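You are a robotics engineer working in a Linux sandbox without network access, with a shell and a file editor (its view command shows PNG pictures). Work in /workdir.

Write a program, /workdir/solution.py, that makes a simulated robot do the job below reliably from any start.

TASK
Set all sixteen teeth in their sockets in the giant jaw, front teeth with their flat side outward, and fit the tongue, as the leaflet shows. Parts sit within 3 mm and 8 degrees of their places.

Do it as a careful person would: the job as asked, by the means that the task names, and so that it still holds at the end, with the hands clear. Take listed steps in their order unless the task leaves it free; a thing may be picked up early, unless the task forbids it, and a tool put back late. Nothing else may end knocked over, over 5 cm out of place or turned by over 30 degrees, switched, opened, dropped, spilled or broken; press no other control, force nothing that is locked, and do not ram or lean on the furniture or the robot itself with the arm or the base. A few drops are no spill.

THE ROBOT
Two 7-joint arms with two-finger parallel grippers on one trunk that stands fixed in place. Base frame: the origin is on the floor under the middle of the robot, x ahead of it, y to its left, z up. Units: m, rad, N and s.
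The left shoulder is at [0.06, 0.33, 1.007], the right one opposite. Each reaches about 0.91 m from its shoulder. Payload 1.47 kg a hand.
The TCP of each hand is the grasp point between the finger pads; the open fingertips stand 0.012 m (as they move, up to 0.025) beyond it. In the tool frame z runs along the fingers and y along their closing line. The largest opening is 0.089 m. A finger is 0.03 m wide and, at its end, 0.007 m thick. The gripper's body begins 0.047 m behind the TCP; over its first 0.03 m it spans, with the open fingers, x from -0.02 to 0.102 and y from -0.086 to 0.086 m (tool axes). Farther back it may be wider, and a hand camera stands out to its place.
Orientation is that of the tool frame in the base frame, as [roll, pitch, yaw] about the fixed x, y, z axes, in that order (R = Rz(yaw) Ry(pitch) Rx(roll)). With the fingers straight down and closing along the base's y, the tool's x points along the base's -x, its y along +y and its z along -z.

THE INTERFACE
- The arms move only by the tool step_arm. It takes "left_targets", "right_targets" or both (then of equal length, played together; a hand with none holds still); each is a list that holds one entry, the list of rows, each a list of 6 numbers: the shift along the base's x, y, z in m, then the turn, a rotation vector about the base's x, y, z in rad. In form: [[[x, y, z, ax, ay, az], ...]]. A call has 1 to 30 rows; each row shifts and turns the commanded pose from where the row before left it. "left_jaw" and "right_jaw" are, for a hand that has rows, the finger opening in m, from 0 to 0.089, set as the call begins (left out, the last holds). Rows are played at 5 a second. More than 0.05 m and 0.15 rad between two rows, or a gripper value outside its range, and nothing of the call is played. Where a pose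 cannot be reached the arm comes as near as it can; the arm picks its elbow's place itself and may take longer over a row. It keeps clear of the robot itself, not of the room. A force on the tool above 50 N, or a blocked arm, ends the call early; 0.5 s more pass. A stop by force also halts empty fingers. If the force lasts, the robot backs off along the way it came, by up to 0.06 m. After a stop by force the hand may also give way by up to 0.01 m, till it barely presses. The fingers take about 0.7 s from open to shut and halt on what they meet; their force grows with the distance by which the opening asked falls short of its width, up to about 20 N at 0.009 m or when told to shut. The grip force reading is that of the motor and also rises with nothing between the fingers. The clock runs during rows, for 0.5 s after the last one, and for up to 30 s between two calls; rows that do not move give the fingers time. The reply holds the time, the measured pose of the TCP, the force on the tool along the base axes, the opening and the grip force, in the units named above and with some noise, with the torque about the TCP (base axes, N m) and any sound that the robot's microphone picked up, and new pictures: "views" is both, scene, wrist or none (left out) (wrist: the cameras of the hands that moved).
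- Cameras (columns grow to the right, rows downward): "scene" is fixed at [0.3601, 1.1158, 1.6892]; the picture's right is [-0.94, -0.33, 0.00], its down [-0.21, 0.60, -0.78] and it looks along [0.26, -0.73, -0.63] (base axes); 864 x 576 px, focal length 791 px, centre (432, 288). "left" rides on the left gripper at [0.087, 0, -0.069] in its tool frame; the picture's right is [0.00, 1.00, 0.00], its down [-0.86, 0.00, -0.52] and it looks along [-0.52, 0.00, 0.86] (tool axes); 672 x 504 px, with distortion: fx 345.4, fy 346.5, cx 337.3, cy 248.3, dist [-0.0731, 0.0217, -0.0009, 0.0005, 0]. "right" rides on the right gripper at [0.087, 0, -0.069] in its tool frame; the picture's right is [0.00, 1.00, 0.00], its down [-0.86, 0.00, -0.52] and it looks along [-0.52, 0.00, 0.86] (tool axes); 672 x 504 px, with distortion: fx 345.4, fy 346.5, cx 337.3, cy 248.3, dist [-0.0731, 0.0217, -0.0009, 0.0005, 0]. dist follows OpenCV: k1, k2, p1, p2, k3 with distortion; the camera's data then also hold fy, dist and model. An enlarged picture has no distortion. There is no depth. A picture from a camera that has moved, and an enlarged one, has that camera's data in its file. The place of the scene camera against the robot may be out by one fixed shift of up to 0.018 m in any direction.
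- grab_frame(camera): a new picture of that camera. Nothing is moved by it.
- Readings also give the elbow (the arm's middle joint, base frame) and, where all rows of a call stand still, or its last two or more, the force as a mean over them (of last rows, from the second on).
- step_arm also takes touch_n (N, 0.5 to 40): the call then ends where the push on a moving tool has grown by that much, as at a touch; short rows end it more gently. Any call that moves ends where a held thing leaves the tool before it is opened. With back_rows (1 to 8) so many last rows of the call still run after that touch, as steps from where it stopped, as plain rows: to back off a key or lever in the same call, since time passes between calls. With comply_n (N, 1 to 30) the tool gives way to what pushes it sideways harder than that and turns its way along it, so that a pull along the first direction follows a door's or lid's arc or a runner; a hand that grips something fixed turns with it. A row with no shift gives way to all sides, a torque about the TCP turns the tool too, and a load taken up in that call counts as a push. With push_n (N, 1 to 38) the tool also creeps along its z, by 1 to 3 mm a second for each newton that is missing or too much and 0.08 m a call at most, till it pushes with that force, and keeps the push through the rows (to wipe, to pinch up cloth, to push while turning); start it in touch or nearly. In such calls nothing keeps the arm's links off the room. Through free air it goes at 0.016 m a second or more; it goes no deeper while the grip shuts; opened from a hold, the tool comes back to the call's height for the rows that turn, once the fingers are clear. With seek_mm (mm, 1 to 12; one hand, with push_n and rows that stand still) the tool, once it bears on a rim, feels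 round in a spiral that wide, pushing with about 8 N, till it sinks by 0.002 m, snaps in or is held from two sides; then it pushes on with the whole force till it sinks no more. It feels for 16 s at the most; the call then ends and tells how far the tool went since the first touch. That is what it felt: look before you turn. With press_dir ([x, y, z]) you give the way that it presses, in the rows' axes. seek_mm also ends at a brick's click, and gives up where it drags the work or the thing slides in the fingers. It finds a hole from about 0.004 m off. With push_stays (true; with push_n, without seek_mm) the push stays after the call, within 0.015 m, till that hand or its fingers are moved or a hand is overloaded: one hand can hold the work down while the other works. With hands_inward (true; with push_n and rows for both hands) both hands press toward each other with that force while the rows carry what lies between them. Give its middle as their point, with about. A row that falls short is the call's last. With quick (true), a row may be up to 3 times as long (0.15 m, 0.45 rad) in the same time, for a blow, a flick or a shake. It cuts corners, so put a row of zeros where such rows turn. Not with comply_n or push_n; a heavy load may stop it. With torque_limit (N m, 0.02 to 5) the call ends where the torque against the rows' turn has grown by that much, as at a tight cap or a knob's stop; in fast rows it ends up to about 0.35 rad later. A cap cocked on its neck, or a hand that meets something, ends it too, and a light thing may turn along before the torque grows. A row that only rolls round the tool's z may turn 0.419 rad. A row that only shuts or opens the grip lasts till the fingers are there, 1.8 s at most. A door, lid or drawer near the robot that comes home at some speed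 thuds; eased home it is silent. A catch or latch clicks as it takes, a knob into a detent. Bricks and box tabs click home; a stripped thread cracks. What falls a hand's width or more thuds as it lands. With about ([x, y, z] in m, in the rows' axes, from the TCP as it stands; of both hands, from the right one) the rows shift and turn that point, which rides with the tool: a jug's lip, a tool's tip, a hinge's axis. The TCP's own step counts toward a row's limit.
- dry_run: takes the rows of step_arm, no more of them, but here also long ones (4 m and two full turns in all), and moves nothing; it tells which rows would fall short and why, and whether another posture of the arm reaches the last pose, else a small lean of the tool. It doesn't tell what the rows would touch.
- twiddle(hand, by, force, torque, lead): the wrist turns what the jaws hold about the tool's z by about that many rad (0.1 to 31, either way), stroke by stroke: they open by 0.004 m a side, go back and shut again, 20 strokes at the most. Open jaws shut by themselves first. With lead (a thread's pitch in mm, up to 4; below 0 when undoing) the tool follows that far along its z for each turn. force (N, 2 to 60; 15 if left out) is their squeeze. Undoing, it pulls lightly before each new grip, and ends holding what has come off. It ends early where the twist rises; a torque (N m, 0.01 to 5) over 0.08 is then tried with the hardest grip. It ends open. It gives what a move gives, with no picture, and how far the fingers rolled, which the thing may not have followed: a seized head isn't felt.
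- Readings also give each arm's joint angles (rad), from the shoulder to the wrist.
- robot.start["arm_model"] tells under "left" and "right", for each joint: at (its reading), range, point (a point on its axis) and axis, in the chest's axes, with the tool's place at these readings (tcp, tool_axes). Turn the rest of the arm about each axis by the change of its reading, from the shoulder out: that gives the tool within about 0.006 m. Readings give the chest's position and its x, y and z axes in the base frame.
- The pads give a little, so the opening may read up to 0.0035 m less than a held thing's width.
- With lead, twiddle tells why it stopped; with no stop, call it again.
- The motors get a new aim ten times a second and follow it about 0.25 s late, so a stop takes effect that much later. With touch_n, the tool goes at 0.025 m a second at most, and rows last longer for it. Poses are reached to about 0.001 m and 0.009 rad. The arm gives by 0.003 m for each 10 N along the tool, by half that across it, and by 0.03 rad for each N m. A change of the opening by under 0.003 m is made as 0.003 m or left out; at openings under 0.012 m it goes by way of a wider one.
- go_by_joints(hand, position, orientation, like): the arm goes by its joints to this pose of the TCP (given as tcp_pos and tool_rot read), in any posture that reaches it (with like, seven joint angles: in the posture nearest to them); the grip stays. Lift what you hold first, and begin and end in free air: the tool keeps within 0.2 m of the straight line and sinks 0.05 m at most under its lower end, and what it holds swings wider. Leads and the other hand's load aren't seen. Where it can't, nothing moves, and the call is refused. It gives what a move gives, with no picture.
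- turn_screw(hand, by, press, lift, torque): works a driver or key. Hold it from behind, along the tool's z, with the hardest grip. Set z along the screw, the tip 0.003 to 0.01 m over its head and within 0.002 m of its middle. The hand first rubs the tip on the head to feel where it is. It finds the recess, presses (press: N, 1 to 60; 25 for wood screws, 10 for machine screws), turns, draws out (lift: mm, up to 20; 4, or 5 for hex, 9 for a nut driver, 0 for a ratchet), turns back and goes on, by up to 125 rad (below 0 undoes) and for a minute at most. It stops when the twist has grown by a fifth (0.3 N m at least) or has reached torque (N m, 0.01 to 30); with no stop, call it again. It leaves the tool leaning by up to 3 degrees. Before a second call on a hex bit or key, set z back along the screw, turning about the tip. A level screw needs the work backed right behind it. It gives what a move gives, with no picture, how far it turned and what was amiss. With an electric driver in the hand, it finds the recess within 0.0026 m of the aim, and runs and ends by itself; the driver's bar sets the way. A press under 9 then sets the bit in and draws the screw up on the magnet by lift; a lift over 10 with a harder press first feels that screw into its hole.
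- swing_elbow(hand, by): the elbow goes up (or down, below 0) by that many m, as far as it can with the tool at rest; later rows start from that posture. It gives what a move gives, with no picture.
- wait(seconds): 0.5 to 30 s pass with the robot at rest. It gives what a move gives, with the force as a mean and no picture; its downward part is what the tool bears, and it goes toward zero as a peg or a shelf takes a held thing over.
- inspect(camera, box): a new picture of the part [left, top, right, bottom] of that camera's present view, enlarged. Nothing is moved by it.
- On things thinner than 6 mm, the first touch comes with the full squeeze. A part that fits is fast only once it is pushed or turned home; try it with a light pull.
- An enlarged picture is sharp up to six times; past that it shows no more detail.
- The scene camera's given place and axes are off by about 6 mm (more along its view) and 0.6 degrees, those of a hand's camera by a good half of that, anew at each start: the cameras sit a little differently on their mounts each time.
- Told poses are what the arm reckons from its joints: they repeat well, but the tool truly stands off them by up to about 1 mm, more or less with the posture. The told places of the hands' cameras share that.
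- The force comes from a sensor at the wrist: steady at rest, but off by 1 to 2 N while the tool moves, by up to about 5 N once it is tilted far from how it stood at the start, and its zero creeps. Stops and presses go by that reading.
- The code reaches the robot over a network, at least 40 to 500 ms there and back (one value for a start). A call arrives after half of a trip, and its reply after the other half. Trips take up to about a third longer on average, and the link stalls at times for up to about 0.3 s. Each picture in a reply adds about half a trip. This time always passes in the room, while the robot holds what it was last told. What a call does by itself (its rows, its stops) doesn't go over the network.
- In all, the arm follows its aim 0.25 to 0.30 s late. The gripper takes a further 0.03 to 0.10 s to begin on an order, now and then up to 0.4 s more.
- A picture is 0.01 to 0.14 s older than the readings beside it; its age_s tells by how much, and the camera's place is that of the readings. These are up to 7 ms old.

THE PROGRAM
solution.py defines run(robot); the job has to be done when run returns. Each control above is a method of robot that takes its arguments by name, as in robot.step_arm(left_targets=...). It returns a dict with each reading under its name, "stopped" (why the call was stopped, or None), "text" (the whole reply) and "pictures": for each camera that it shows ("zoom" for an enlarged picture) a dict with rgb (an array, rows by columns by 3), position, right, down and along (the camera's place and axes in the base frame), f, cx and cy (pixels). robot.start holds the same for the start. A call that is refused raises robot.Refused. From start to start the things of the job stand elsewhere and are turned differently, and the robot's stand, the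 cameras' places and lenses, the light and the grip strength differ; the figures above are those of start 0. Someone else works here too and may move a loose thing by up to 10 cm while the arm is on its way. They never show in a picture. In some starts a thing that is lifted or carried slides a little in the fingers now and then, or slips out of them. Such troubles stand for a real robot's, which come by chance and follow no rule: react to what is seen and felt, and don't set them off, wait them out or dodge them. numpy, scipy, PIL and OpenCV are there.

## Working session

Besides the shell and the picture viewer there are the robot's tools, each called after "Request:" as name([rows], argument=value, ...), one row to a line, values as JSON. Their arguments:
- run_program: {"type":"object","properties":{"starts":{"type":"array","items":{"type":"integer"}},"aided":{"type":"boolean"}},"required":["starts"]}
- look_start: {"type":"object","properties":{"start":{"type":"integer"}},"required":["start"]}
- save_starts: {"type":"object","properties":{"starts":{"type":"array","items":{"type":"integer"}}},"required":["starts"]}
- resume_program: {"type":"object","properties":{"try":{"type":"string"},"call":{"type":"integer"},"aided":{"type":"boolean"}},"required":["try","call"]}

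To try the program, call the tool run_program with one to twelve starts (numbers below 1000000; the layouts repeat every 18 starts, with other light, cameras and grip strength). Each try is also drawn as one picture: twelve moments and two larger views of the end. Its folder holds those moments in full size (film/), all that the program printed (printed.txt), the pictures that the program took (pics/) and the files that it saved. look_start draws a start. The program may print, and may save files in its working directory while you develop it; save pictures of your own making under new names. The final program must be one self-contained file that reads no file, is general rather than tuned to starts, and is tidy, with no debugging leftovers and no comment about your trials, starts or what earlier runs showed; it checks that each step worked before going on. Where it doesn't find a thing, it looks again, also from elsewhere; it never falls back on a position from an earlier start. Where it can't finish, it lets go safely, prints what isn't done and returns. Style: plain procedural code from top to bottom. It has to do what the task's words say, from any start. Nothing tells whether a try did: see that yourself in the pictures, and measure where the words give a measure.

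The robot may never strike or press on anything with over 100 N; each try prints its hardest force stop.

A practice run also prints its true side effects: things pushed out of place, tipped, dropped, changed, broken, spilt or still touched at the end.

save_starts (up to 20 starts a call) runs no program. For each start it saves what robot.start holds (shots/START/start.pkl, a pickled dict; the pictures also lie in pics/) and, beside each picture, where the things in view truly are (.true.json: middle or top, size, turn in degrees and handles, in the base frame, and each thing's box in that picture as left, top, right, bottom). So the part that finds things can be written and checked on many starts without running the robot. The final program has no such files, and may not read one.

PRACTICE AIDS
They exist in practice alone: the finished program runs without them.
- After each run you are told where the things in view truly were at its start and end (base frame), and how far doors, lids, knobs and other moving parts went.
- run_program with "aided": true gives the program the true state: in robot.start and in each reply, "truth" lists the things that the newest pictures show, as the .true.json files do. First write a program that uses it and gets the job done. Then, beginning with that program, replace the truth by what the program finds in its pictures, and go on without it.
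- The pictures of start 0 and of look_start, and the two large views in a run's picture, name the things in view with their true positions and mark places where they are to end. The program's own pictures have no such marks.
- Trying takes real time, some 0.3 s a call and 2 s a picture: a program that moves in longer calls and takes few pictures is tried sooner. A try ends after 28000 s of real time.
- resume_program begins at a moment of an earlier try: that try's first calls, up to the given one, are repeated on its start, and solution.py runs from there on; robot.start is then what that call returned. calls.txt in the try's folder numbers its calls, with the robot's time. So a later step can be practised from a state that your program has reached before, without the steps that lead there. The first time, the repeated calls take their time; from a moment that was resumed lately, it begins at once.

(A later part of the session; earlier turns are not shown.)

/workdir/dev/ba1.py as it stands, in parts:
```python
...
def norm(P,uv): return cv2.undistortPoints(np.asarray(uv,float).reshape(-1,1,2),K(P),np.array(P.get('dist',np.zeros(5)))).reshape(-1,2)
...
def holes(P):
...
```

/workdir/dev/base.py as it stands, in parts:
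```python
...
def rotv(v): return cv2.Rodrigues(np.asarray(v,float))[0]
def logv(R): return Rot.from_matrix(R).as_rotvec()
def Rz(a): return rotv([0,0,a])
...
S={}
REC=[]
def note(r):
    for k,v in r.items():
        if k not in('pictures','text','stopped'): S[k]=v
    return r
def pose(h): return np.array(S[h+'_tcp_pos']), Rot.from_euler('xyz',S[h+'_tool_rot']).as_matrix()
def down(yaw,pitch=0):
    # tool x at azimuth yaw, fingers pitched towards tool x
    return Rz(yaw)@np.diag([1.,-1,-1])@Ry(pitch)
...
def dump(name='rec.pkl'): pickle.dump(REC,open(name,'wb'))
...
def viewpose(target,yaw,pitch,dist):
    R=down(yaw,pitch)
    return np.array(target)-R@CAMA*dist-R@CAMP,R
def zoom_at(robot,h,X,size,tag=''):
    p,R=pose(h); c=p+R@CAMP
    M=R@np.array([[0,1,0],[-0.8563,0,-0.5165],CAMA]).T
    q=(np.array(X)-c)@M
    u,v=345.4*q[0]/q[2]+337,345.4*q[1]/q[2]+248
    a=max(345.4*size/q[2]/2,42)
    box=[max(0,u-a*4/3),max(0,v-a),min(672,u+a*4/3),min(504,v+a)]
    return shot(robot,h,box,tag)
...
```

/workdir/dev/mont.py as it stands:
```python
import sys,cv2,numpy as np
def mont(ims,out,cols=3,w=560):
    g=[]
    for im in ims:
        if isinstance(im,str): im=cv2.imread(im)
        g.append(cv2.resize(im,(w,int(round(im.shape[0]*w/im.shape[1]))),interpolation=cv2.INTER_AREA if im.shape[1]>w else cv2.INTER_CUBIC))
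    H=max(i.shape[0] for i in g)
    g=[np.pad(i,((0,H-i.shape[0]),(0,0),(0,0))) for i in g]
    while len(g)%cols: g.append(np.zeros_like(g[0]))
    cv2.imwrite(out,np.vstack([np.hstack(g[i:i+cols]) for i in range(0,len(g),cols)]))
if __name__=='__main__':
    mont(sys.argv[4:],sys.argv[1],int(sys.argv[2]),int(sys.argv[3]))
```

```bash
cd /workdir; cat >> dev/base.py <<'E'
FLIP=np.diag([1.,-1,-1])
SH={'left':np.array([0.06,0.33,1.007]),'right':np.array([0.06,-0.33,1.007])}
def wrap(a): return (a+np.pi)%(2*np.pi)-np.pi
def split(h,p,R,near=0.):
    z=R[:,2]; ax=np.cross([0,0,-1.],z); s=np.linalg.norm(ax)
    t=ax/max(s,1e-9)*np.arctan2(s,-z[2])
    x=rotv(t).T@R[:,0]; az=np.arctan2(p[1]-SH[h][1],p[0]-SH[h][0])
    return t, az+near+wrap(np.arctan2(x[1],x[0])-az-near)
def path(h,p,R,step=0.04,ang=0.13):
    p0,R0=pose(h)
    t0,y0=split(h,p0,R0,S[h+'_joint angles'][6]*(1 if h=='left' else -1)); t1,y1=split(h,p,R)
    d=np.array(p)-p0
    n=max(1,int(np.ceil(max(np.linalg.norm(d)/step,(np.linalg.norm(t1-t0)+abs(y1-y0))/ang))))
    Rs=[rotv(t0+(t1-t0)*k/n)@Rz(y0+(y1-y0)*k/n)@FLIP for k in range(n+1)]
    return [list(np.r_[d/n,logv(b@a.T)]) for a,b in zip(Rs,Rs[1:])]
def move(robot,h,p,R=None,jaw=None,step=0.04,ang=0.13,hold=0,**kw):
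    if R is None: R=pose(h)[1]
    rows=path(h,p,R,step,ang)+[[0.]*6]*hold
    while rows:
        a={h+'_targets':[rows[:30]]}
        if jaw is not None: a[h+'_jaw']=jaw
        r=note(robot.step_arm(**a,**kw)); rows=rows[30:]
        if r['stopped']: print('STOP',r['stopped']); break
    p1,R1=pose(h)
    print(h[0],'t',S['time'],'err',np.round((p1-p)*1e3,1),np.round(logv(R1@R.T)/D,1),'q',np.round(S[h+'_joint angles'],1),'w',S[h+'_gripper_width'],S[h+'_grasp_force'],'F',S[h+'_wrist_force'])
    return r
def can(robot,h,p,R):
    r=robot.dry_run(**{h+'_targets':[path(h,p,R,0.1,0.3)]})
    ok='fall short' not in r['text']
    if not ok: print('   no:',r['text'][:200])
    return ok
E
sed -i 's/down(-150\*D))/down(150*D))/; s/\[(-150,-20),(-110,-10),(-40,20),(20,35),(70,25)\]/[(170,-20),(130,-10),(70,25),(20,35),(-40,20),(-110,-15)]/; /move(robot,h,\[0.55,-0.15,1.0\],down(0))/d' solution.py; cat solution.py | head -16
```

```text
import sys; sys.path.insert(0,'/workdir/dev')
from base import *
def run(robot):
    note(robot.start)
    h='right'
    J=np.array([0.74,0.13,0.78])
    move(robot,h,[0.55,-0.1,1.02],down(150*D))
    for yaw,pitch in [(170,-20),(130,-10),(70,25),(20,35),(-40,20),(-110,-15)]:
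        p,R=viewpose(J,yaw*D,pitch*D,0.3)
        if not can(robot,h,p,R): continue
        move(robot,h,p,R,hold=2); shot(robot,h,[140,100,532,394],'jaw')
    G=np.array([0.56,0.13,0.97])
    move(robot,h,[0.55,-0.15,1.0],down(-90*D))
    p,R=viewpose(G+[0,0,0.0],-90*D,-59*D,0.27)
    move(robot,h,p,R)
    move(robot,'left',[0.55,0.3,1.0],down(100*D))
```

Request:
run_program(starts=[12])

```text
start 12: the program ran to its end; ended at 70 s after 54 calls; force stops 0; side effects: none; picture: runs/006_start12/film.png
truly, at the start (base frame, m): giant jaw middle [0.74, 0.13, 0.762], turned -90.0 degrees; incisor tooth middle [0.815, 0.484, 0.767], turned -175.0 degrees; incisor tooth middle [0.704, 0.358, 0.772], turned -90.0 degrees; incisor tooth middle [0.66, -0.173, 0.772], turned -90.0 degrees; incisor tooth middle [0.622, -0.044, 0.767], turned -4.0 degrees; canine tooth middle [0.704, 0.468, 0.774], turned -90.0 degrees; canine tooth middle [0.66, -0.228, 0.774], turned -90.0 degrees; premolar tooth middle [0.644, 0.357, 0.77], turned -90.0 degrees; premolar tooth middle [0.704, 0.303, 0.77], turned -90.0 degrees; premolar tooth middle [0.685, -0.01, 0.765], turned -87.0 degrees; premolar tooth middle [0.769, -0.07, 0.748], turned -55.0 degrees; molar tooth middle [0.644, 0.468, 0.769], turned -90.0 degrees; molar tooth middle [0.644, 0.303, 0.769], turned -90.0 degrees; molar tooth middle [0.704, 0.413, 0.769], turned -90.0 degrees; molar tooth middle [0.66, -0.118, 0.769], turned -90.0 degrees; molar tooth middle [0.72, -0.173, 0.769], turned -90.0 degrees
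truly, at the end (base frame, m): giant jaw middle [0.74, 0.13, 0.762], turned -90.0 degrees; incisor tooth middle [0.815, 0.484, 0.767], turned -175.0 degrees; incisor tooth middle [0.704, 0.358, 0.772], turned -90.0 degrees; incisor tooth middle [0.622, -0.044, 0.767], turned -4.0 degrees; canine tooth middle [0.704, 0.468, 0.774], turned -90.0 degrees; premolar tooth middle [0.644, 0.357, 0.77], turned -90.0 degrees; premolar tooth middle [0.704, 0.303, 0.77], turned -90.0 degrees; premolar tooth middle [0.685, -0.01, 0.765], turned -87.0 degrees; premolar tooth middle [0.769, -0.07, 0.748], turned -55.0 degrees; molar tooth middle [0.644, 0.468, 0.769], turned -90.0 degrees; molar tooth middle [0.644, 0.303, 0.769], turned -90.0 degrees; molar tooth middle [0.704, 0.413, 0.769], turned -90.0 degrees; molar tooth middle [0.66, -0.118, 0.769], turned -90.0 degrees; molar tooth middle [0.72, -0.173, 0.769], turned -90.0 degrees; molar tooth middle [0.72, -0.227, 0.769], turned -90.0 degrees; model tongue middle [0.78, 0.385, 0.765], turned 0.0 degrees
F [0.2, -0.5, 0.1]
   no: right hand would fall short: row 3, 4, 5, 6 (row 3: the arm is stretched; short by 0.006 m and 0.105 rad; no clear posture reaches the last pose from here)
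r t 18.4 err [0.2 0.1 0.7] [-0.  -0.1 -0. ] q [ 0.7  0.9 -0.5  0.8  0.6  1.3  2.2] w 0.0888 0.1 F [0.2, -0.1, 0.2]
r t 21.0 err [-0.8 -0.3 -0.7] [ 0.2 -0.2 -0.1] q [ 1.   0.2 -0.7  1.8  0.1  1.2  1.8] w 0.0888 0.1 F [0.2, -0.4, -0.3]
r t 23.4 err [1.  0.9 1. ] [-0.2 -0.1  0.4] q [ 0.7  0.3 -0.6  1.9  1.3  1.2  1.1] w 0.0888 0.0 F [1.6, 0.3, 1.1]
l t 26.5 err [ 1.3 -1.1  0.5] [0.2 0.2 0.1] q [-0.1  0.1  0.1  1.9 -0.   1.2  1.8] w 0.0888 0.0 F [0.2, -0.1, 0.2]
l t 28.7 err [-0.9  0.2 -0.9] [ 0.  -0.1  0. ] q [ 0.1  0.2  0.3  1.8 -0.1  1.2  2. ] w 0.0888 0.0 F [0.0, 0.0, 0.1]
l t 30.5 err [0.3 0.5 0.6] [ 0.  -0.1  0. ] q [ 0.1  0.2  0.3  1.7 -0.1  1.2  2. ] w 0.0888 0.0 F [0.1, 0.1, -0.1]
l t 32.8 err [-0.7  0.  -0.5] [ 0.  -0.1  0. ] q [ 0.1  0.2  0.3  1.8 -0.1  1.2  2. ] w 0.0599 0.2 F [0.1, 0.0, 0.0]
l t 35.0 err [ 0.5 -0.6  0.5] [ 0.  -0.1  0. ] q [ 0.1  0.2  0.3  1.7 -0.1  1.2  2. ] w 0.04 0.2 F [-0.1, 0.0, -0.1]
l t 37.3 err [ 0.2  0.8 -0.5] [ 0.  -0.1  0. ] q [ 0.1  0.2  0.3  1.8 -0.1  1.2  2. ] w 0.0248 0.0 F [-0.1, 0.1, 0.0]
l t 39.9 err [-0.2 -0.9  0.7] [-0.2  0.4  0. ] q [ 0.1  0.2  0.3  1.7 -0.1  1.2  2. ] w 0.0148 0.0 F [-0.2, 0.2, 0.1]
l t 42.2 err [ 0.2  0.4 -0.2] [ 0.  -0.1  0. ] q [ 0.1  0.2  0.3  1.8 -0.1  1.2  2. ] w 0.0 22.4 F [0.0, -0.2, 0.1]
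l t 46.5 err [ 0.1  0.3 -0.9] [-0.  -0.1 -0. ] q [ 0.   0.2  0.4  1.8 -0.1  1.2  0.5] w 0.0 22.3 F [0.1, 0.0, -0.1]
l t 48.3 err [0.  0.2 0.3] [-0.  -0.   0.1] q [ 0.   0.2  0.4  1.7 -0.1  1.2  0.5] w 0.0888 0.1 F [0.2, -0.2, -0.2]
l t 51.1 err [0.  0.2 0.2] [-0.  -0.   0.1] q [ 0.   0.2  0.4  1.7 -0.1  1.2  0.5] w 0.0596 0.1 F [0.2, 0.1, 0.2]
l t 53.8 err [0.  0.2 0.2] [-0.  -0.   0.1] q [ 0.   0.2  0.4  1.7 -0.1  1.2  0.5] w 0.0396 0.0 F [-0.1, 0.2, 0.1]
l t 56.4 err [0.  0.2 0.2] [-0.   0.  -0.4] q [ 0.   0.2  0.4  1.7 -0.1  1.2  0.4] w 0.0248 0.0 F [0.3, -0.1, 0.0]
l t 59.5 err [-0.7 -1.1 -0.7] [0.  0.  0.1] q [ 0.   0.2  0.4  1.8 -0.1  1.2  0.5] w 0.0148 0.0 F [0.0, 0.0, 0.1]
l t 62.1 err [ 0.1 -0.1  0.1] [0.  0.  0.1] q [ 0.   0.2  0.4  1.7 -0.1  1.2  0.5] w 0.0 22.2 F [0.3, -0.2, 0.0]
l t 65.2 err [ 0.4  0.1 -0.1] [ 0.2  0.3 -0.4] q [ 0.   0.4  0.4  1.9 -0.2  0.9  0.5] w 0.0888 0.0 F [0.0, -0.1, -0.2]
l t 69.8 err [ 0.3  0.  -0.1] [0.2 0.  0.1] q [ 0.3  0.3  0.1  1.9 -0.1  0.9  2. ] w 0.0888 0.0 F [-0.2, 0.1, 0.1]
```

```bash
cd /workdir; python3 - <<'E'
import sys; sys.path.insert(0,'dev')
import pickle
from mont import mont
R=pickle.load(open('runs/006_start12/rec.pkl','rb'))
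print([r['tag'] for r in R])
def g(tag): return [r['pic']['rgb'][:,:,::-1] for r in R if r['tag']==tag][0]
mont([g(t) for t in ['grip 90 0.089','grip 90 0.025','grip 0 0.089','grip 0 0.025','grip 0 0.0','own 0.025','whole 90','whole low 0','whole low 90']],'v/a.png',3,560)
E
```

```text
['jaw', 'jaw', 'jaw', 'grip 90 0.089', 'grip 90 0.06', 'grip 90 0.04', 'grip 90 0.025', 'whole 90', 'grip 90 0.015', 'grip 90 0.0', 'grip 0 0.089', 'own 0.089', 'grip 0 0.06', 'own 0.06', 'grip 0 0.04', 'own 0.04', 'grip 0 0.025', 'own 0.025', 'whole 0', 'grip 0 0.015', 'own 0.015', 'grip 0 0.0', 'own 0.0', 'whole low 0', 'whole low 90']
```

View /workdir/v/a.png

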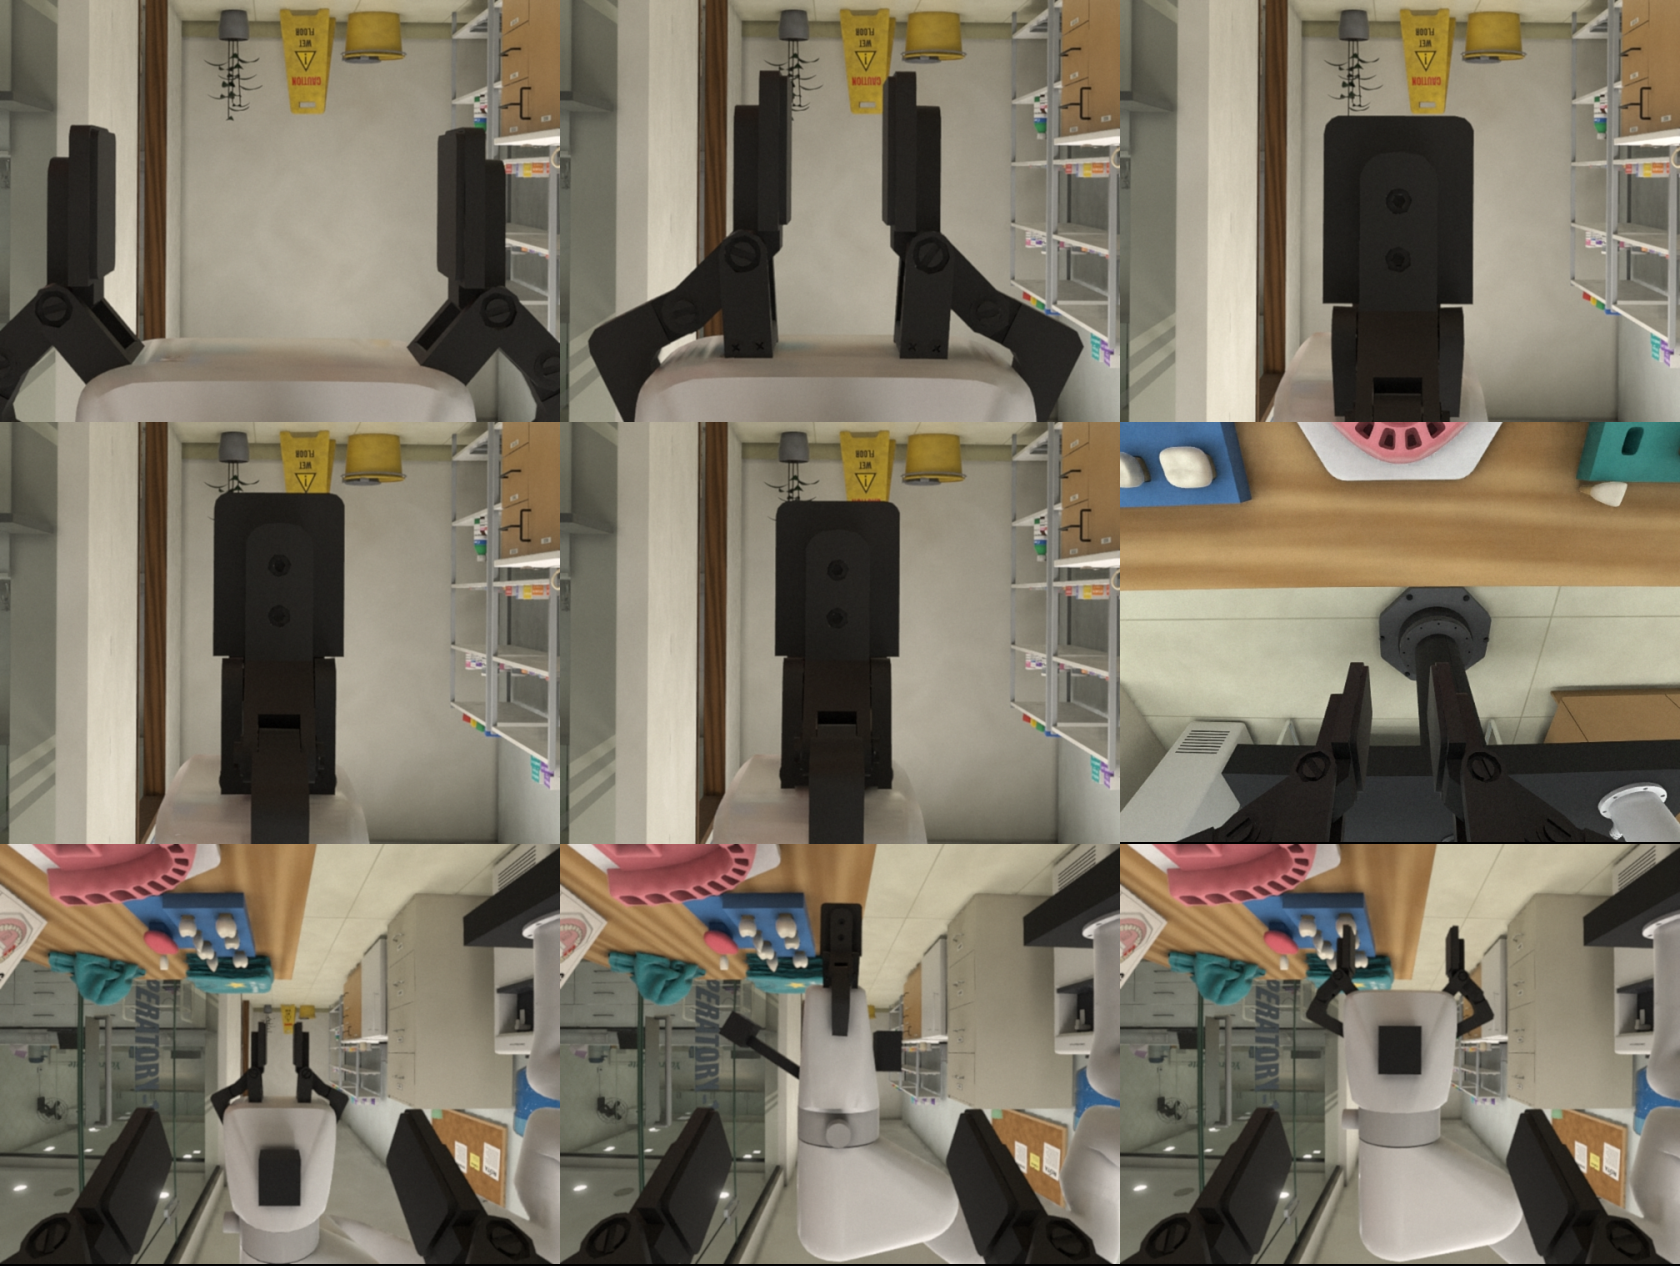

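```bash
cd /workdir; cat > dev/geo.py <<'E'
import sys; sys.path.insert(0,'/workdir/dev')
import pickle, numpy as np, cv2
from base import *
from mont import mont
from scipy import ndimage as ndi
from scipy.optimize import least_squares
np.set_printoptions(suppress=True,linewidth=170,precision=2)
def mkview(P,d=np.zeros(6)):
    M=np.c_[P['right'],P['down'],P['along']]; u,_,vt=np.linalg.svd(M); M=u@vt
    img=P['rgb']; pp=np.array([P['cx'],P['cy']])-0.5
    if 'dist' in P:
        K=np.array([[P['f'],0,pp[0]],[0,P['fy'],pp[1]],[0,0,1.]]); K2=K.copy(); K2[1,1]=P['f']
        img=cv2.undistort(img,K,np.array(P['dist']),None,K2)
    return dict(rgb=img,c0=np.array(P['position']),M0=M,c=P['position']+M@d[:3],M=M@rotv(d[3:6]),f=P['f'],pp=pp)
def recal(v,d): v['c']=v['c0']+v['M0']@d[:3]; v['M']=v['M0']@rotv(d[3:6]); return v
def proj(v,X):
    q=(np.asarray(X)-v['c'])@v['M']; return q[...,:2]/q[...,2:]*v['f']+v['pp']
def rays(v,uv):
    uv=np.atleast_2d(uv); return np.c_[(uv-v['pp'])/v['f'],np.ones(len(uv))]@v['M'].T
def onz(v,uv,z):
    r=rays(v,uv); return v['c']+r*((z-v['c'][2])/r[:,2])[:,None]
def cen(poly):
    x,y=poly[:,0],poly[:,1]; x1,y1=np.roll(x,-1),np.roll(y,-1); c=x*y1-x1*y; A=c.sum()/2
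    return np.array([((x+x1)*c).sum(),((y+y1)*c).sum()])/(6*A),abs(A)
def ortho(v,z,x0,x1,y0,y1,s=0.00025):
    xs=np.arange(x1,x0,-s); ys=np.arange(y1,y0,-s)
    X,Y=np.meshgrid(xs,ys,indexing='ij'); uv=proj(v,np.stack([X,Y,np.full_like(X,z)],-1)).astype(np.float32)
    return cv2.remap(v['rgb'],uv[...,0],uv[...,1],cv2.INTER_CUBIC)
E
cat > dev/ba3.py <<'E'
from geo import *
from ba1 import holes
R=pickle.load(open('runs/003_start12/rec.pkl','rb'))+pickle.load(open('runs/006_start12/rec.pkl','rb'))[:3]
V=[]
for r in R:
    if r['cam']=='scene': continue
    v=mkview(r['pic']); v['h']=int(r['cam']=='right'); V.append(v)
half=np.array([[79.6,79.1],[45.1,76.0],[10.8,69.5],[-16.9,61.0],[-38.1,51.55],[-57.6,39.9],[-72.1,25.3],[-80.1,9.04]])*1e-3
def model(hf): return np.r_[hf*[1,-1],hf[::-1]]
O=[]
for i,v in enumerate(V):
    pts=[]
    for c in holes(v):
        m,A=cen(onz(v,c,0.784)[:,:2]); d=np.linalg.norm(model(half)+[0.74,0.13]-m,axis=1)
        if d.min()<0.009 and A>0.8e-4: O.append((i,d.argmin(),proj(v,np.r_[m,0.784]),c))
    print(i,sum(o[0]==i for o in O),end='; ')
def res(x):
    X=np.c_[model(x[12:28].reshape(8,2)),np.zeros(16)]@Rz(x[30]).T+[0.74,x[28],x[29]]
    for v in V: recal(v,x[6*v['h']:6*v['h']+6])
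    return np.r_[np.ravel([(proj(V[i],X[k])-uv)/V[i]['f']*280 for i,k,uv,_ in O]),(x[29]-0.784)*W]
for W in (0,1e4):
    s=least_squares(res,np.r_[np.zeros(12),half.ravel(),0.13,0.784,0],loss='soft_l1',f_scale=0.3,x_scale=1e-3); x=s.x
    print('\nrms',np.sqrt(np.mean(s.fun**2)),x[:3]*1e3,x[3:6]/D,x[6:9]*1e3,x[9:12]/D,x[28:30]*1e3,x[30]/D); print((x[12:28]*1e3).reshape(8,2).T)
r=res(x)[:-1].reshape(-1,2)
for i in range(len(V)):
    m=np.array([o[0]==i for o in O]); print(i,r[m].mean(0),r[m].std(0),end=' | ')
pickle.dump(x,open('dev/cal12.pkl','wb'))
a=ortho(V[9],0.784,0.62,0.85,0.0,0.26); b=ortho(V[8],0.784,0.62,0.85,0.0,0.26); a[a.sum(2)==0]=b[a.sum(2)==0]
for k in range(0,a.shape[0],40): a[k,::4]=0
for k in range(0,a.shape[1],40): a[::4,k]=0
cv2.imwrite('v/a.png',a[:,:,::-1])
# rim shapes
X=np.c_[model(x[12:28].reshape(8,2)),np.zeros(16)]@Rz(x[30]).T+[0.74,x[28],x[29]]
print()
for k in range(8):
    out=[]
    for i,kk,uv,c in O:
        if V[i]['f']<500 or kk not in (k,15-k): continue
        P=onz(V[i],c,0.784)[:,:2]; P=(P-cen(P)[0])*1e3
        if kk!=15-k: P[:,1]*=-1
        out.append(P)
    P=np.vstack(out); best=None
    for a in np.arange(0,100,0.25):   # outward direction measured from -x towards +y
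        n=np.array([-np.cos(a*D),np.sin(a*D)]); t=np.array([n[1],-n[0]])
        p=np.c_[P@t,P@n]; ang=np.arctan2(p[:,0],p[:,1]); rr=np.linalg.norm(p,axis=1)
        o=np.argsort(abs(ang)); e=np.std(rr[o]-ndi.uniform_filter1d(rr[o],60))
        if abs(a-[88,83,76,70,63,53,37,13][k])<15 and (best is None or e<best[0]): best=(e,a,p)
    e,a,p=best
    print(k,'ang',a,'e %.2f'%e,'front %.1f back %.1f'%(np.median(p[(abs(p[:,0])<1.5)&(p[:,1]>0),1]),np.median(p[(abs(p[:,0])<1.5)&(p[:,1]<0),1])),'halfw at -4,0,4:',[round(float(np.median(abs(p[abs(p[:,1]-y)<0.5,0]))),1) for y in (-4,0,4)])
E
python3 dev/ba3.py
```

```text
0 16; 1 16; 2 16; 3 16; 4 16; 5 15; 6 16; 7 15; 8 16; 9 16; 10 16; 11 14; 12 16; 13 14; 14 16; 15 16; 16 16; 
rms 0.2783226548323273 [ 0.82  0.07 -1.35] [ 0.15 -0.15 -0.18] [ 0.8  -0.71  0.62] [ 0.12  0.01 -0.52] [131.33 783.04] 0.2147683385371291
[[ 81.86  46.48  11.13 -17.32 -39.2  -59.28 -74.15 -82.39]
 [ 81.39  78.28  71.56  62.77  53.08  41.1   26.04   9.3 ]]

rms 0.3131009518468886 [ 0.87  0.6  -4.11] [ 0.2  -0.16 -0.2 ] [ 0.52  0.35 -2.08] [ 0.26  0.06 -0.5 ] [131.34 783.73] 0.22414946102989905
[[ 82.38  46.73  11.12 -17.54 -39.58 -59.81 -74.78 -83.09]
 [ 82.01  78.87  72.1   63.24  53.48  41.39  26.23   9.37]]
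0 [ 0.19 -0.26] [0.14 0.14] | 1 [ 0.13 -0.22] [0.12 0.19] | 2 [-0.26  0.32] [0.15 0.16] | 3 [-0.29  0.21] [0.17 0.13] | 4 [0.11 0.64] [0.15 0.22] | 5 [0.11 0.05] [0.15 0.19] | 6 [-0.1  -0.09] [0.09 0.14] | 7 [-0.09 -0.08] [0.06 0.05] | 8 [-0.11  0.15] [0.07 0.09] | 9 [-0.14  0.08] [0.05 0.1 ] | 10 [-0.06 -0.16] [0.12 0.09] | 11 [ 0.03 -0.15] [0.1  0.05] | 12 [ 0.26 -0.05] [0.12 0.08] | 13 [ 0.32 -0.15] [0.12 0.06] | 14 [0.61 0.11] [0.27 0.2 ] | 15 [-0.08 -0.35] [0.14 0.1 ] | 16 [-0.48  0.24] [0.4  0.19] | 
0 ang 88.5 e 0.48 front 10.7 back -11.0 halfw at -4,0,4: [13.4, 13.7, 13.5]
1 ang 82.0 e 0.34 front 10.7 back -10.9 halfw at -4,0,4: [13.8, 14.0, 13.9]
2 ang 76.0 e 0.31 front 10.8 back -11.0 halfw at -4,0,4: [13.8, 14.0, 13.9]
3 ang 69.25 e 0.21 front 10.3 back -10.4 halfw at -4,0,4: [7.3, 7.3, 7.3]
4 ang 62.25 e 0.21 front 10.3 back -10.3 halfw at -4,0,4: [7.3, 7.3, 7.3]
5 ang 52.25 e 0.23 front 8.5 back -9.8 halfw at -4,0,4: [6.5, 7.3, 7.8]
6 ang 36.5 e 0.20 front 6.3 back -7.4 halfw at -4,0,4: [4.8, 5.6, 6.2]
7 ang 14.25 e 0.16 front 6.3 back -7.4 halfw at -4,0,4: [4.8, 5.6, 6.2]
```

View /workdir/v/a.png

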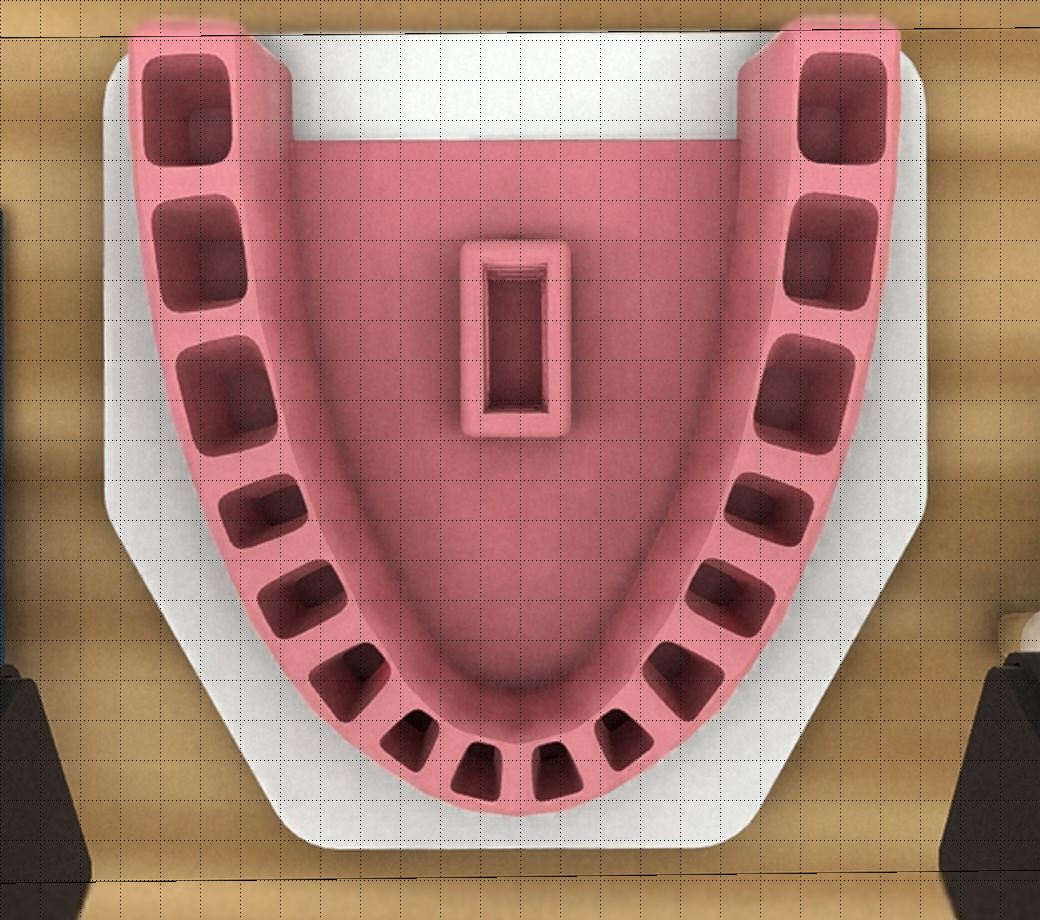

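```bash
cd /workdir; cat > solution.py <<'E'
import sys; sys.path.insert(0,'/workdir/dev')
from base import *
import base, io, contextlib
def run(robot):
    note(robot.start)
    t0=time.time()
    J=np.array([t for t in robot.start['truth'] if t['name']=='giant jaw'][0]['centre']); J[2]=0.784
    with contextlib.redirect_stdout(io.StringIO()):
      move(robot,'right',[0.4,-0.4,1.05],down(0))
      for h,s in (('left',1),('right',-1)):
        move(robot,h,[0.5,J[1]+s*0.12,1.05],down(0,20*D))
        for yaw,pitch,dist,off in [(0,31,.4,(0,0)),(0,31,.19,(0,0)),(0,31,.28,(0,.1)),(0,31,.28,(0,-.1)),(0,31,.28,(-.1,0)),(0,31,.28,(0.05,0)),(s*50,15,.22,(0,0)),(s*110,-15,.22,(-.03,0)),(-s*50,15,.22,(-.02,0)),(-s*130,-15,.22,(-.03,0)),(-s*150,-25,.33,(0,0))]:
            p,R=viewpose(J+np.r_[off,0],yaw*D,pitch*D,dist)
            if not can(robot,h,p,R): continue
            move(robot,h,p,R,hold=2); zoom_at(robot,h,J,0.22,'jaw')
        move(robot,h,[0.4,s*0.45,1.05],down(0))
    print(len(REC),t0,time.time())
    dump()
E
```

```text
(no output)
```

Request:
run_program(starts=[12,9,16], aided=true)

```text
start 12: the program ran to its end; ended at 83 s after 57 calls; force stops 0; side effects: none; picture: runs/007_start12/film.png
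truly, at the start (base frame, m): giant jaw middle [0.74, 0.13, 0.762], turned -90.0 degrees; incisor tooth middle [0.815, 0.484, 0.767], turned -175.0 degrees; incisor tooth middle [0.704, 0.358, 0.772], turned -90.0 degrees; incisor tooth middle [0.66, -0.173, 0.772], turned -90.0 degrees; incisor tooth middle [0.622, -0.044, 0.767], turned -4.0 degrees; canine tooth middle [0.704, 0.468, 0.774], turned -90.0 degrees; canine tooth middle [0.66, -0.228, 0.774], turned -90.0 degrees; premolar tooth middle [0.644, 0.357, 0.77], turned -90.0 degrees; premolar tooth middle [0.704, 0.303, 0.77], turned -90.0 degrees; premolar tooth middle [0.685, -0.01, 0.765], turned -87.0 degrees; premolar tooth middle [0.769, -0.07, 0.748], turned -55.0 degrees; molar tooth middle [0.644, 0.468, 0.769], turned -90.0 degrees; molar tooth middle [0.644, 0.303, 0.769], turned -90.0 degrees; molar tooth middle [0.704, 0.413, 0.769], turned -90.0 degrees; molar tooth middle [0.66, -0.118, 0.769], turned -90.0 degrees; molar tooth middle [0.72, -0.173, 0.769], turned -90.0 degrees
truly, at the end (base frame, m): giant jaw middle [0.74, 0.13, 0.762], turned -90.0 degrees; incisor tooth middle [0.815, 0.484, 0.767], turned -175.0 degrees; incisor tooth middle [0.704, 0.358, 0.772], turned -90.0 degrees; incisor tooth middle [0.66, -0.173, 0.772], turned -90.0 degrees; incisor tooth middle [0.622, -0.044, 0.767], turned -4.0 degrees; canine tooth middle [0.704, 0.468, 0.774], turned -90.0 degrees; canine tooth middle [0.66, -0.228, 0.774], turned -90.0 degrees; premolar tooth middle [0.644, 0.357, 0.77], turned -90.0 degrees; premolar tooth middle [0.704, 0.303, 0.77], turned -90.0 degrees; premolar tooth middle [0.685, -0.01, 0.765], turned -87.0 degrees; premolar tooth middle [0.769, -0.07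, 0.748], turned -55.0 degrees; molar tooth middle [0.644, 0.468, 0.769], turned -90.0 degrees; molar tooth middle [0.644, 0.303, 0.769], turned -90.0 degrees; molar tooth middle [0.704, 0.413, 0.769], turned -90.0 degrees; molar tooth middle [0.66, -0.118, 0.769], turned -90.0 degrees; molar tooth middle [0.72, -0.173, 0.769], turned -90.0 degrees
15 1798830510.6428761 1798830589.886773

start 9: the program ran to its end; ended at 91 s after 69 calls; force stops 0; side effects: none; picture: runs/007_start9/film.png
truly, at the start (base frame, m): giant jaw middle [0.706, 0.019, 0.762], turned -87.0 degrees; incisor tooth middle [0.783, 0.376, 0.772], turned -28.0 degrees; incisor tooth middle [0.741, 0.383, 0.772], turned 136.0 degrees; incisor tooth middle [0.69, -0.263, 0.772], turned -86.0 degrees; incisor tooth middle [0.742, -0.15, 0.772], turned -86.0 degrees; canine tooth middle [0.704, 0.367, 0.774], turned -90.0 degrees; canine tooth middle [0.693, -0.318, 0.774], turned -86.0 degrees; premolar tooth middle [0.644, 0.257, 0.77], turned -90.0 degrees; premolar tooth middle [0.704, 0.202, 0.77], turned -90.0 degrees; premolar tooth middle [0.682, -0.154, 0.77], turned -86.0 degrees; premolar tooth middle [0.746, -0.205, 0.77], turned -86.0 degrees; molar tooth middle [0.644, 0.367, 0.769], turned -90.0 degrees; molar tooth middle [0.644, 0.202, 0.769], turned -90.0 degrees; molar tooth middle [0.704, 0.312, 0.769], turned -90.0 degrees; molar tooth middle [0.686, -0.209, 0.769], turned -86.0 degrees; molar tooth middle [0.75, -0.259, 0.769], turned -86.0 degrees
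truly, at the end (base frame, m): giant jaw middle [0.706, 0.019, 0.762], turned -87.0 degrees; incisor tooth middle [0.783, 0.376, 0.772], turned -28.0 degrees; incisor tooth middle [0.741, 0.383, 0.772], turned 136.0 degrees; incisor tooth middle [0.742, -0.15, 0.772], turned -86.0 degrees; canine tooth middle [0.704, 0.367, 0.774], turned -90.0 degrees; canine tooth middle [0.693, -0.318, 0.774], turned -86.0 degrees; premolar tooth middle [0.644, 0.257, 0.77], turned -90.0 degrees; premolar tooth middle [0.704, 0.202, 0.77], turned -90.0 degrees; premolar tooth middle [0.682, -0.154, 0.77], turned -86.0 degrees; premolar tooth middle [0.746, -0.205, 0.77], turned -86.0 degrees; molar tooth middle [0.644, 0.367, 0.769], turned -90.0 degrees; molar tooth middle [0.644, 0.202, 0.769], turned -90.0 degrees; molar tooth middle [0.704, 0.312, 0.769], turned -90.0 degrees; molar tooth middle [0.75, -0.259, 0.769], turned -86.0 degrees; molar tooth middle [0.753, -0.314, 0.769], turned -86.0 degrees; model tongue middle [0.78, 0.285, 0.765], turned 0.0 degrees
21 1798830510.8485053 1798830597.457597

start 16: the program ran to its end; ended at 109 s after 65 calls; force stops 0; side effects: none; picture: runs/007_start16/film.png
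truly, at the start (base frame, m): giant jaw middle [0.74, 0.08, 0.762], turned -90.0 degrees; incisor tooth middle [0.794, 0.417, 0.772], turned 142.0 degrees; incisor tooth middle [0.704, 0.308, 0.772], turned -90.0 degrees; incisor tooth middle [0.632, -0.202, 0.772], turned -92.0 degrees; incisor tooth middle [0.697, -0.095, 0.772], turned -92.0 degrees; canine tooth middle [0.704, 0.418, 0.774], turned -90.0 degrees; canine tooth middle [0.63, -0.257, 0.774], turned -92.0 degrees; premolar tooth middle [0.644, 0.307, 0.77], turned -90.0 degrees; premolar tooth middle [0.704, 0.253, 0.77], turned -90.0 degrees; premolar tooth middle [0.637, -0.092, 0.77], turned -92.0 degrees; premolar tooth middle [0.694, -0.15, 0.77], turned -92.0 degrees; molar tooth middle [0.644, 0.418, 0.769], turned -90.0 degrees; molar tooth middle [0.644, 0.253, 0.769], turned -90.0 degrees; molar tooth middle [0.704, 0.363, 0.769], turned -90.0 degrees; molar tooth middle [0.635, -0.147, 0.769], turned -92.0 degrees; molar tooth middle [0.692, -0.204, 0.769], turned -92.0 degrees
truly, at the end (base frame, m): giant jaw middle [0.74, 0.08, 0.762], turned -90.0 degrees; incisor tooth middle [0.794, 0.417, 0.772], turned 142.0 degrees; incisor tooth middle [0.704, 0.308, 0.772], turned -90.0 degrees; incisor tooth middle [0.632, -0.202, 0.772], turned -92.0 degrees; incisor tooth middle [0.697, -0.095, 0.772], turned -92.0 degrees; canine tooth middle [0.704, 0.418, 0.774], turned -90.0 degrees; canine tooth middle [0.63, -0.257, 0.774], turned -92.0 degrees; premolar tooth middle [0.644, 0.307, 0.77], turned -90.0 degrees; premolar tooth middle [0.704, 0.253, 0.77], turned -90.0 degrees; premolar tooth middle [0.637, -0.092, 0.77], turned -92.0 degrees; premolar tooth middle [0.694, -0.15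, 0.77], turned -92.0 degrees; molar tooth middle [0.644, 0.418, 0.769], turned -90.0 degrees; molar tooth middle [0.644, 0.253, 0.769], turned -90.0 degrees; molar tooth middle [0.704, 0.363, 0.769], turned -90.0 degrees; molar tooth middle [0.635, -0.147, 0.769], turned -92.0 degrees; molar tooth middle [0.692, -0.204, 0.769], turned -92.0 degrees
19 1798830511.5344698 1798830610.5708768
```

```bash
cd /workdir; cat > dev/ba4.py <<'E'
from geo import *
from ba1 import holes
half=np.array([[ 81.86,46.48,11.13,-17.32,-39.2,-59.28,-74.15,-82.39],[81.39,78.28,71.56,62.77,53.08,41.1,26.04,9.3 ]]).T*1e-3
def model(hf): return np.r_[hf*[1,-1],hf[::-1]]
def rim_centres(v,z=0.784):
    out=[]
    for c in holes(v):
        m,A=cen(onz(v,c,z)[:,:2])
        if A>0.8e-4: out.append((m,c))
    return out
for st,J,a in [(12,[0.74,0.13],0),(9,[0.706,0.019],3*D),(16,[0.74,0.08],0)]:
    R=pickle.load(open(f'runs/007_start{st}/rec.pkl','rb'))
    if st==12: R+=pickle.load(open('runs/003_start12/rec.pkl','rb'))+pickle.load(open('runs/006_start12/rec.pkl','rb'))[:3]
    V=[];O=[]
    for r in R:
        if r['cam']=='scene' or r['box'] is None: continue
        v=mkview(r['pic']); v['h']=int(r['cam']=='right'); V.append(v)
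        for m,c in rim_centres(v):
            d=np.linalg.norm(model(half)@Rz(a)[:2,:2].T+J-m,axis=1)
            if d.min()<0.009: O.append((len(V)-1,d.argmin(),proj(v,np.r_[m,0.784])))
    I=np.array([o[0] for o in O]); Kk=np.array([o[1] for o in O]); UV=np.array([o[2] for o in O])
    def res(x,per):
        hf=x[12:28].reshape(8,2); hf=hf-[(hf[0,0]+hf[7,0])/2,0]
        X=np.c_[model(hf),np.zeros(16)]@(Rz(x[31])@rotv([x[32],x[33],0])).T+x[28:31]
        out=[]
        for i,v in enumerate(V):
            recal(v,x[6*v['h']:6*v['h']+6]); m=I==i
            if per: v['c']=v['c']+x[34+3*i:37+3*i]
            out.append(((proj(v,X[Kk[m]])-UV[m])/v['f']*np.linalg.norm(X[Kk[m]]-v['c'],axis=1)[:,None]*1e3).ravel())
        return np.r_[np.concatenate(out),(x[12]+x[26])*1e3,x[34:]*1e3*1.0]
    for per in (0,1):
        s=least_squares(res,np.r_[np.zeros(12),half.ravel(),J,0.784,a,0,0,np.zeros(3*len(V)*per)],loss='soft_l1',f_scale=0.5,x_scale=1e-3,args=(per,)); x=s.x
        print(st,len(V),len(O),'rms %.3f'%np.sqrt(np.mean(s.fun**2)),x[:3]*1e3,x[3:6]/D,x[6:9]*1e3,x[9:12]/D,x[28:31]*1e3,x[31:34]/D); print((x[12:28]*1e3).reshape(8,2).T.ravel())
    print('per-view shifts',(x[34:]*1e3).reshape(-1,3).std(0),abs(x[34:]).max()*1e3)
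    pickle.dump(x,open(f'dev/cal{st}.pkl','wb'))
E
python3 dev/ba4.py
```

```text
12 25 383 rms 0.313 [ 0.43 -0.14  2.79] [ 0.15 -0.05  0.02] [-0.68 -1.85  4.21] [-0.05  0.24 -0.31] [739.81 131.18 782.71] [-0.    0.1  -0.02]
[ 81.12  46.25  11.33 -16.86 -38.46 -58.31 -72.99 -81.12  80.29  77.25  70.64  61.94  52.39  40.58  25.73   9.18]
12 25 383 rms 0.158 [ 0.79 -0.37  3.06] [ 0.12 -0.12  0.  ] [-0.2  -2.23  4.75] [-0.11  0.15 -0.34] [739.78 131.15 782.46] [ 0.02  0.12 -0.02]
[ 81.11  46.26  11.37 -16.83 -38.42 -58.28 -72.97 -81.11  80.22  77.2   70.62  61.93  52.38  40.58  25.72   9.17]
per-view shifts [0.22 0.24 0.27] 0.9114288178484884
9 21 319 rms 0.576 [-1.56  0.33 -0.31] [ 0.06 -0.21  0.07] [ 1.06 -0.72  0.36] [-0.01  0.05 -0.02] [704.85  18.83 783.78] [3.2  0.04 0.  ]
[ 81.02  46.19  11.32 -16.83 -38.41 -58.26 -72.89 -81.02  80.15  77.13  70.52  61.85  52.32  40.53  25.69   9.18]
9 21 319 rms 0.193 [-1.8  -0.44 -0.22] [-0.06 -0.16  0.02] [ 0.72 -0.53  0.58] [ 0.06  0.13 -0.04] [704.94  18.82 783.58] [ 3.23 -0.07  0.04]
[ 81.07  46.27  11.4  -16.8  -38.39 -58.24 -72.91 -81.07  80.15  77.13  70.55  61.87  52.33  40.53  25.69   9.18]
per-view shifts [0.48 0.52 0.34] 1.4766656992045821
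16 19 292 rms 0.398 [ 0.27 -1.04  2.35] [-0.13  0.16  0.21] [ 0.1  -1.66 -3.93] [ 0.25  0.12 -0.22] [739.35  79.12 783.93] [-0.05 -0.01 -0.14]
[ 81.02  46.22  11.38 -16.77 -38.36 -58.2  -72.88 -81.02  80.16  77.13  70.56  61.9   52.36  40.55  25.71   9.16]
16 19 292 rms 0.198 [-0.01 -1.19  2.54] [-0.13  0.22  0.22] [-0.08 -1.61 -3.73] [ 0.27  0.15 -0.22] [739.34  79.12 783.49] [-0.06 -0.03 -0.14]
[ 81.09  46.26  11.42 -16.75 -38.36 -58.23 -72.94 -81.09  80.23  77.21  70.64  61.96  52.42  40.59  25.73   9.16]
per-view shifts [0.33 0.17 0.43] 1.5404853529520526
```

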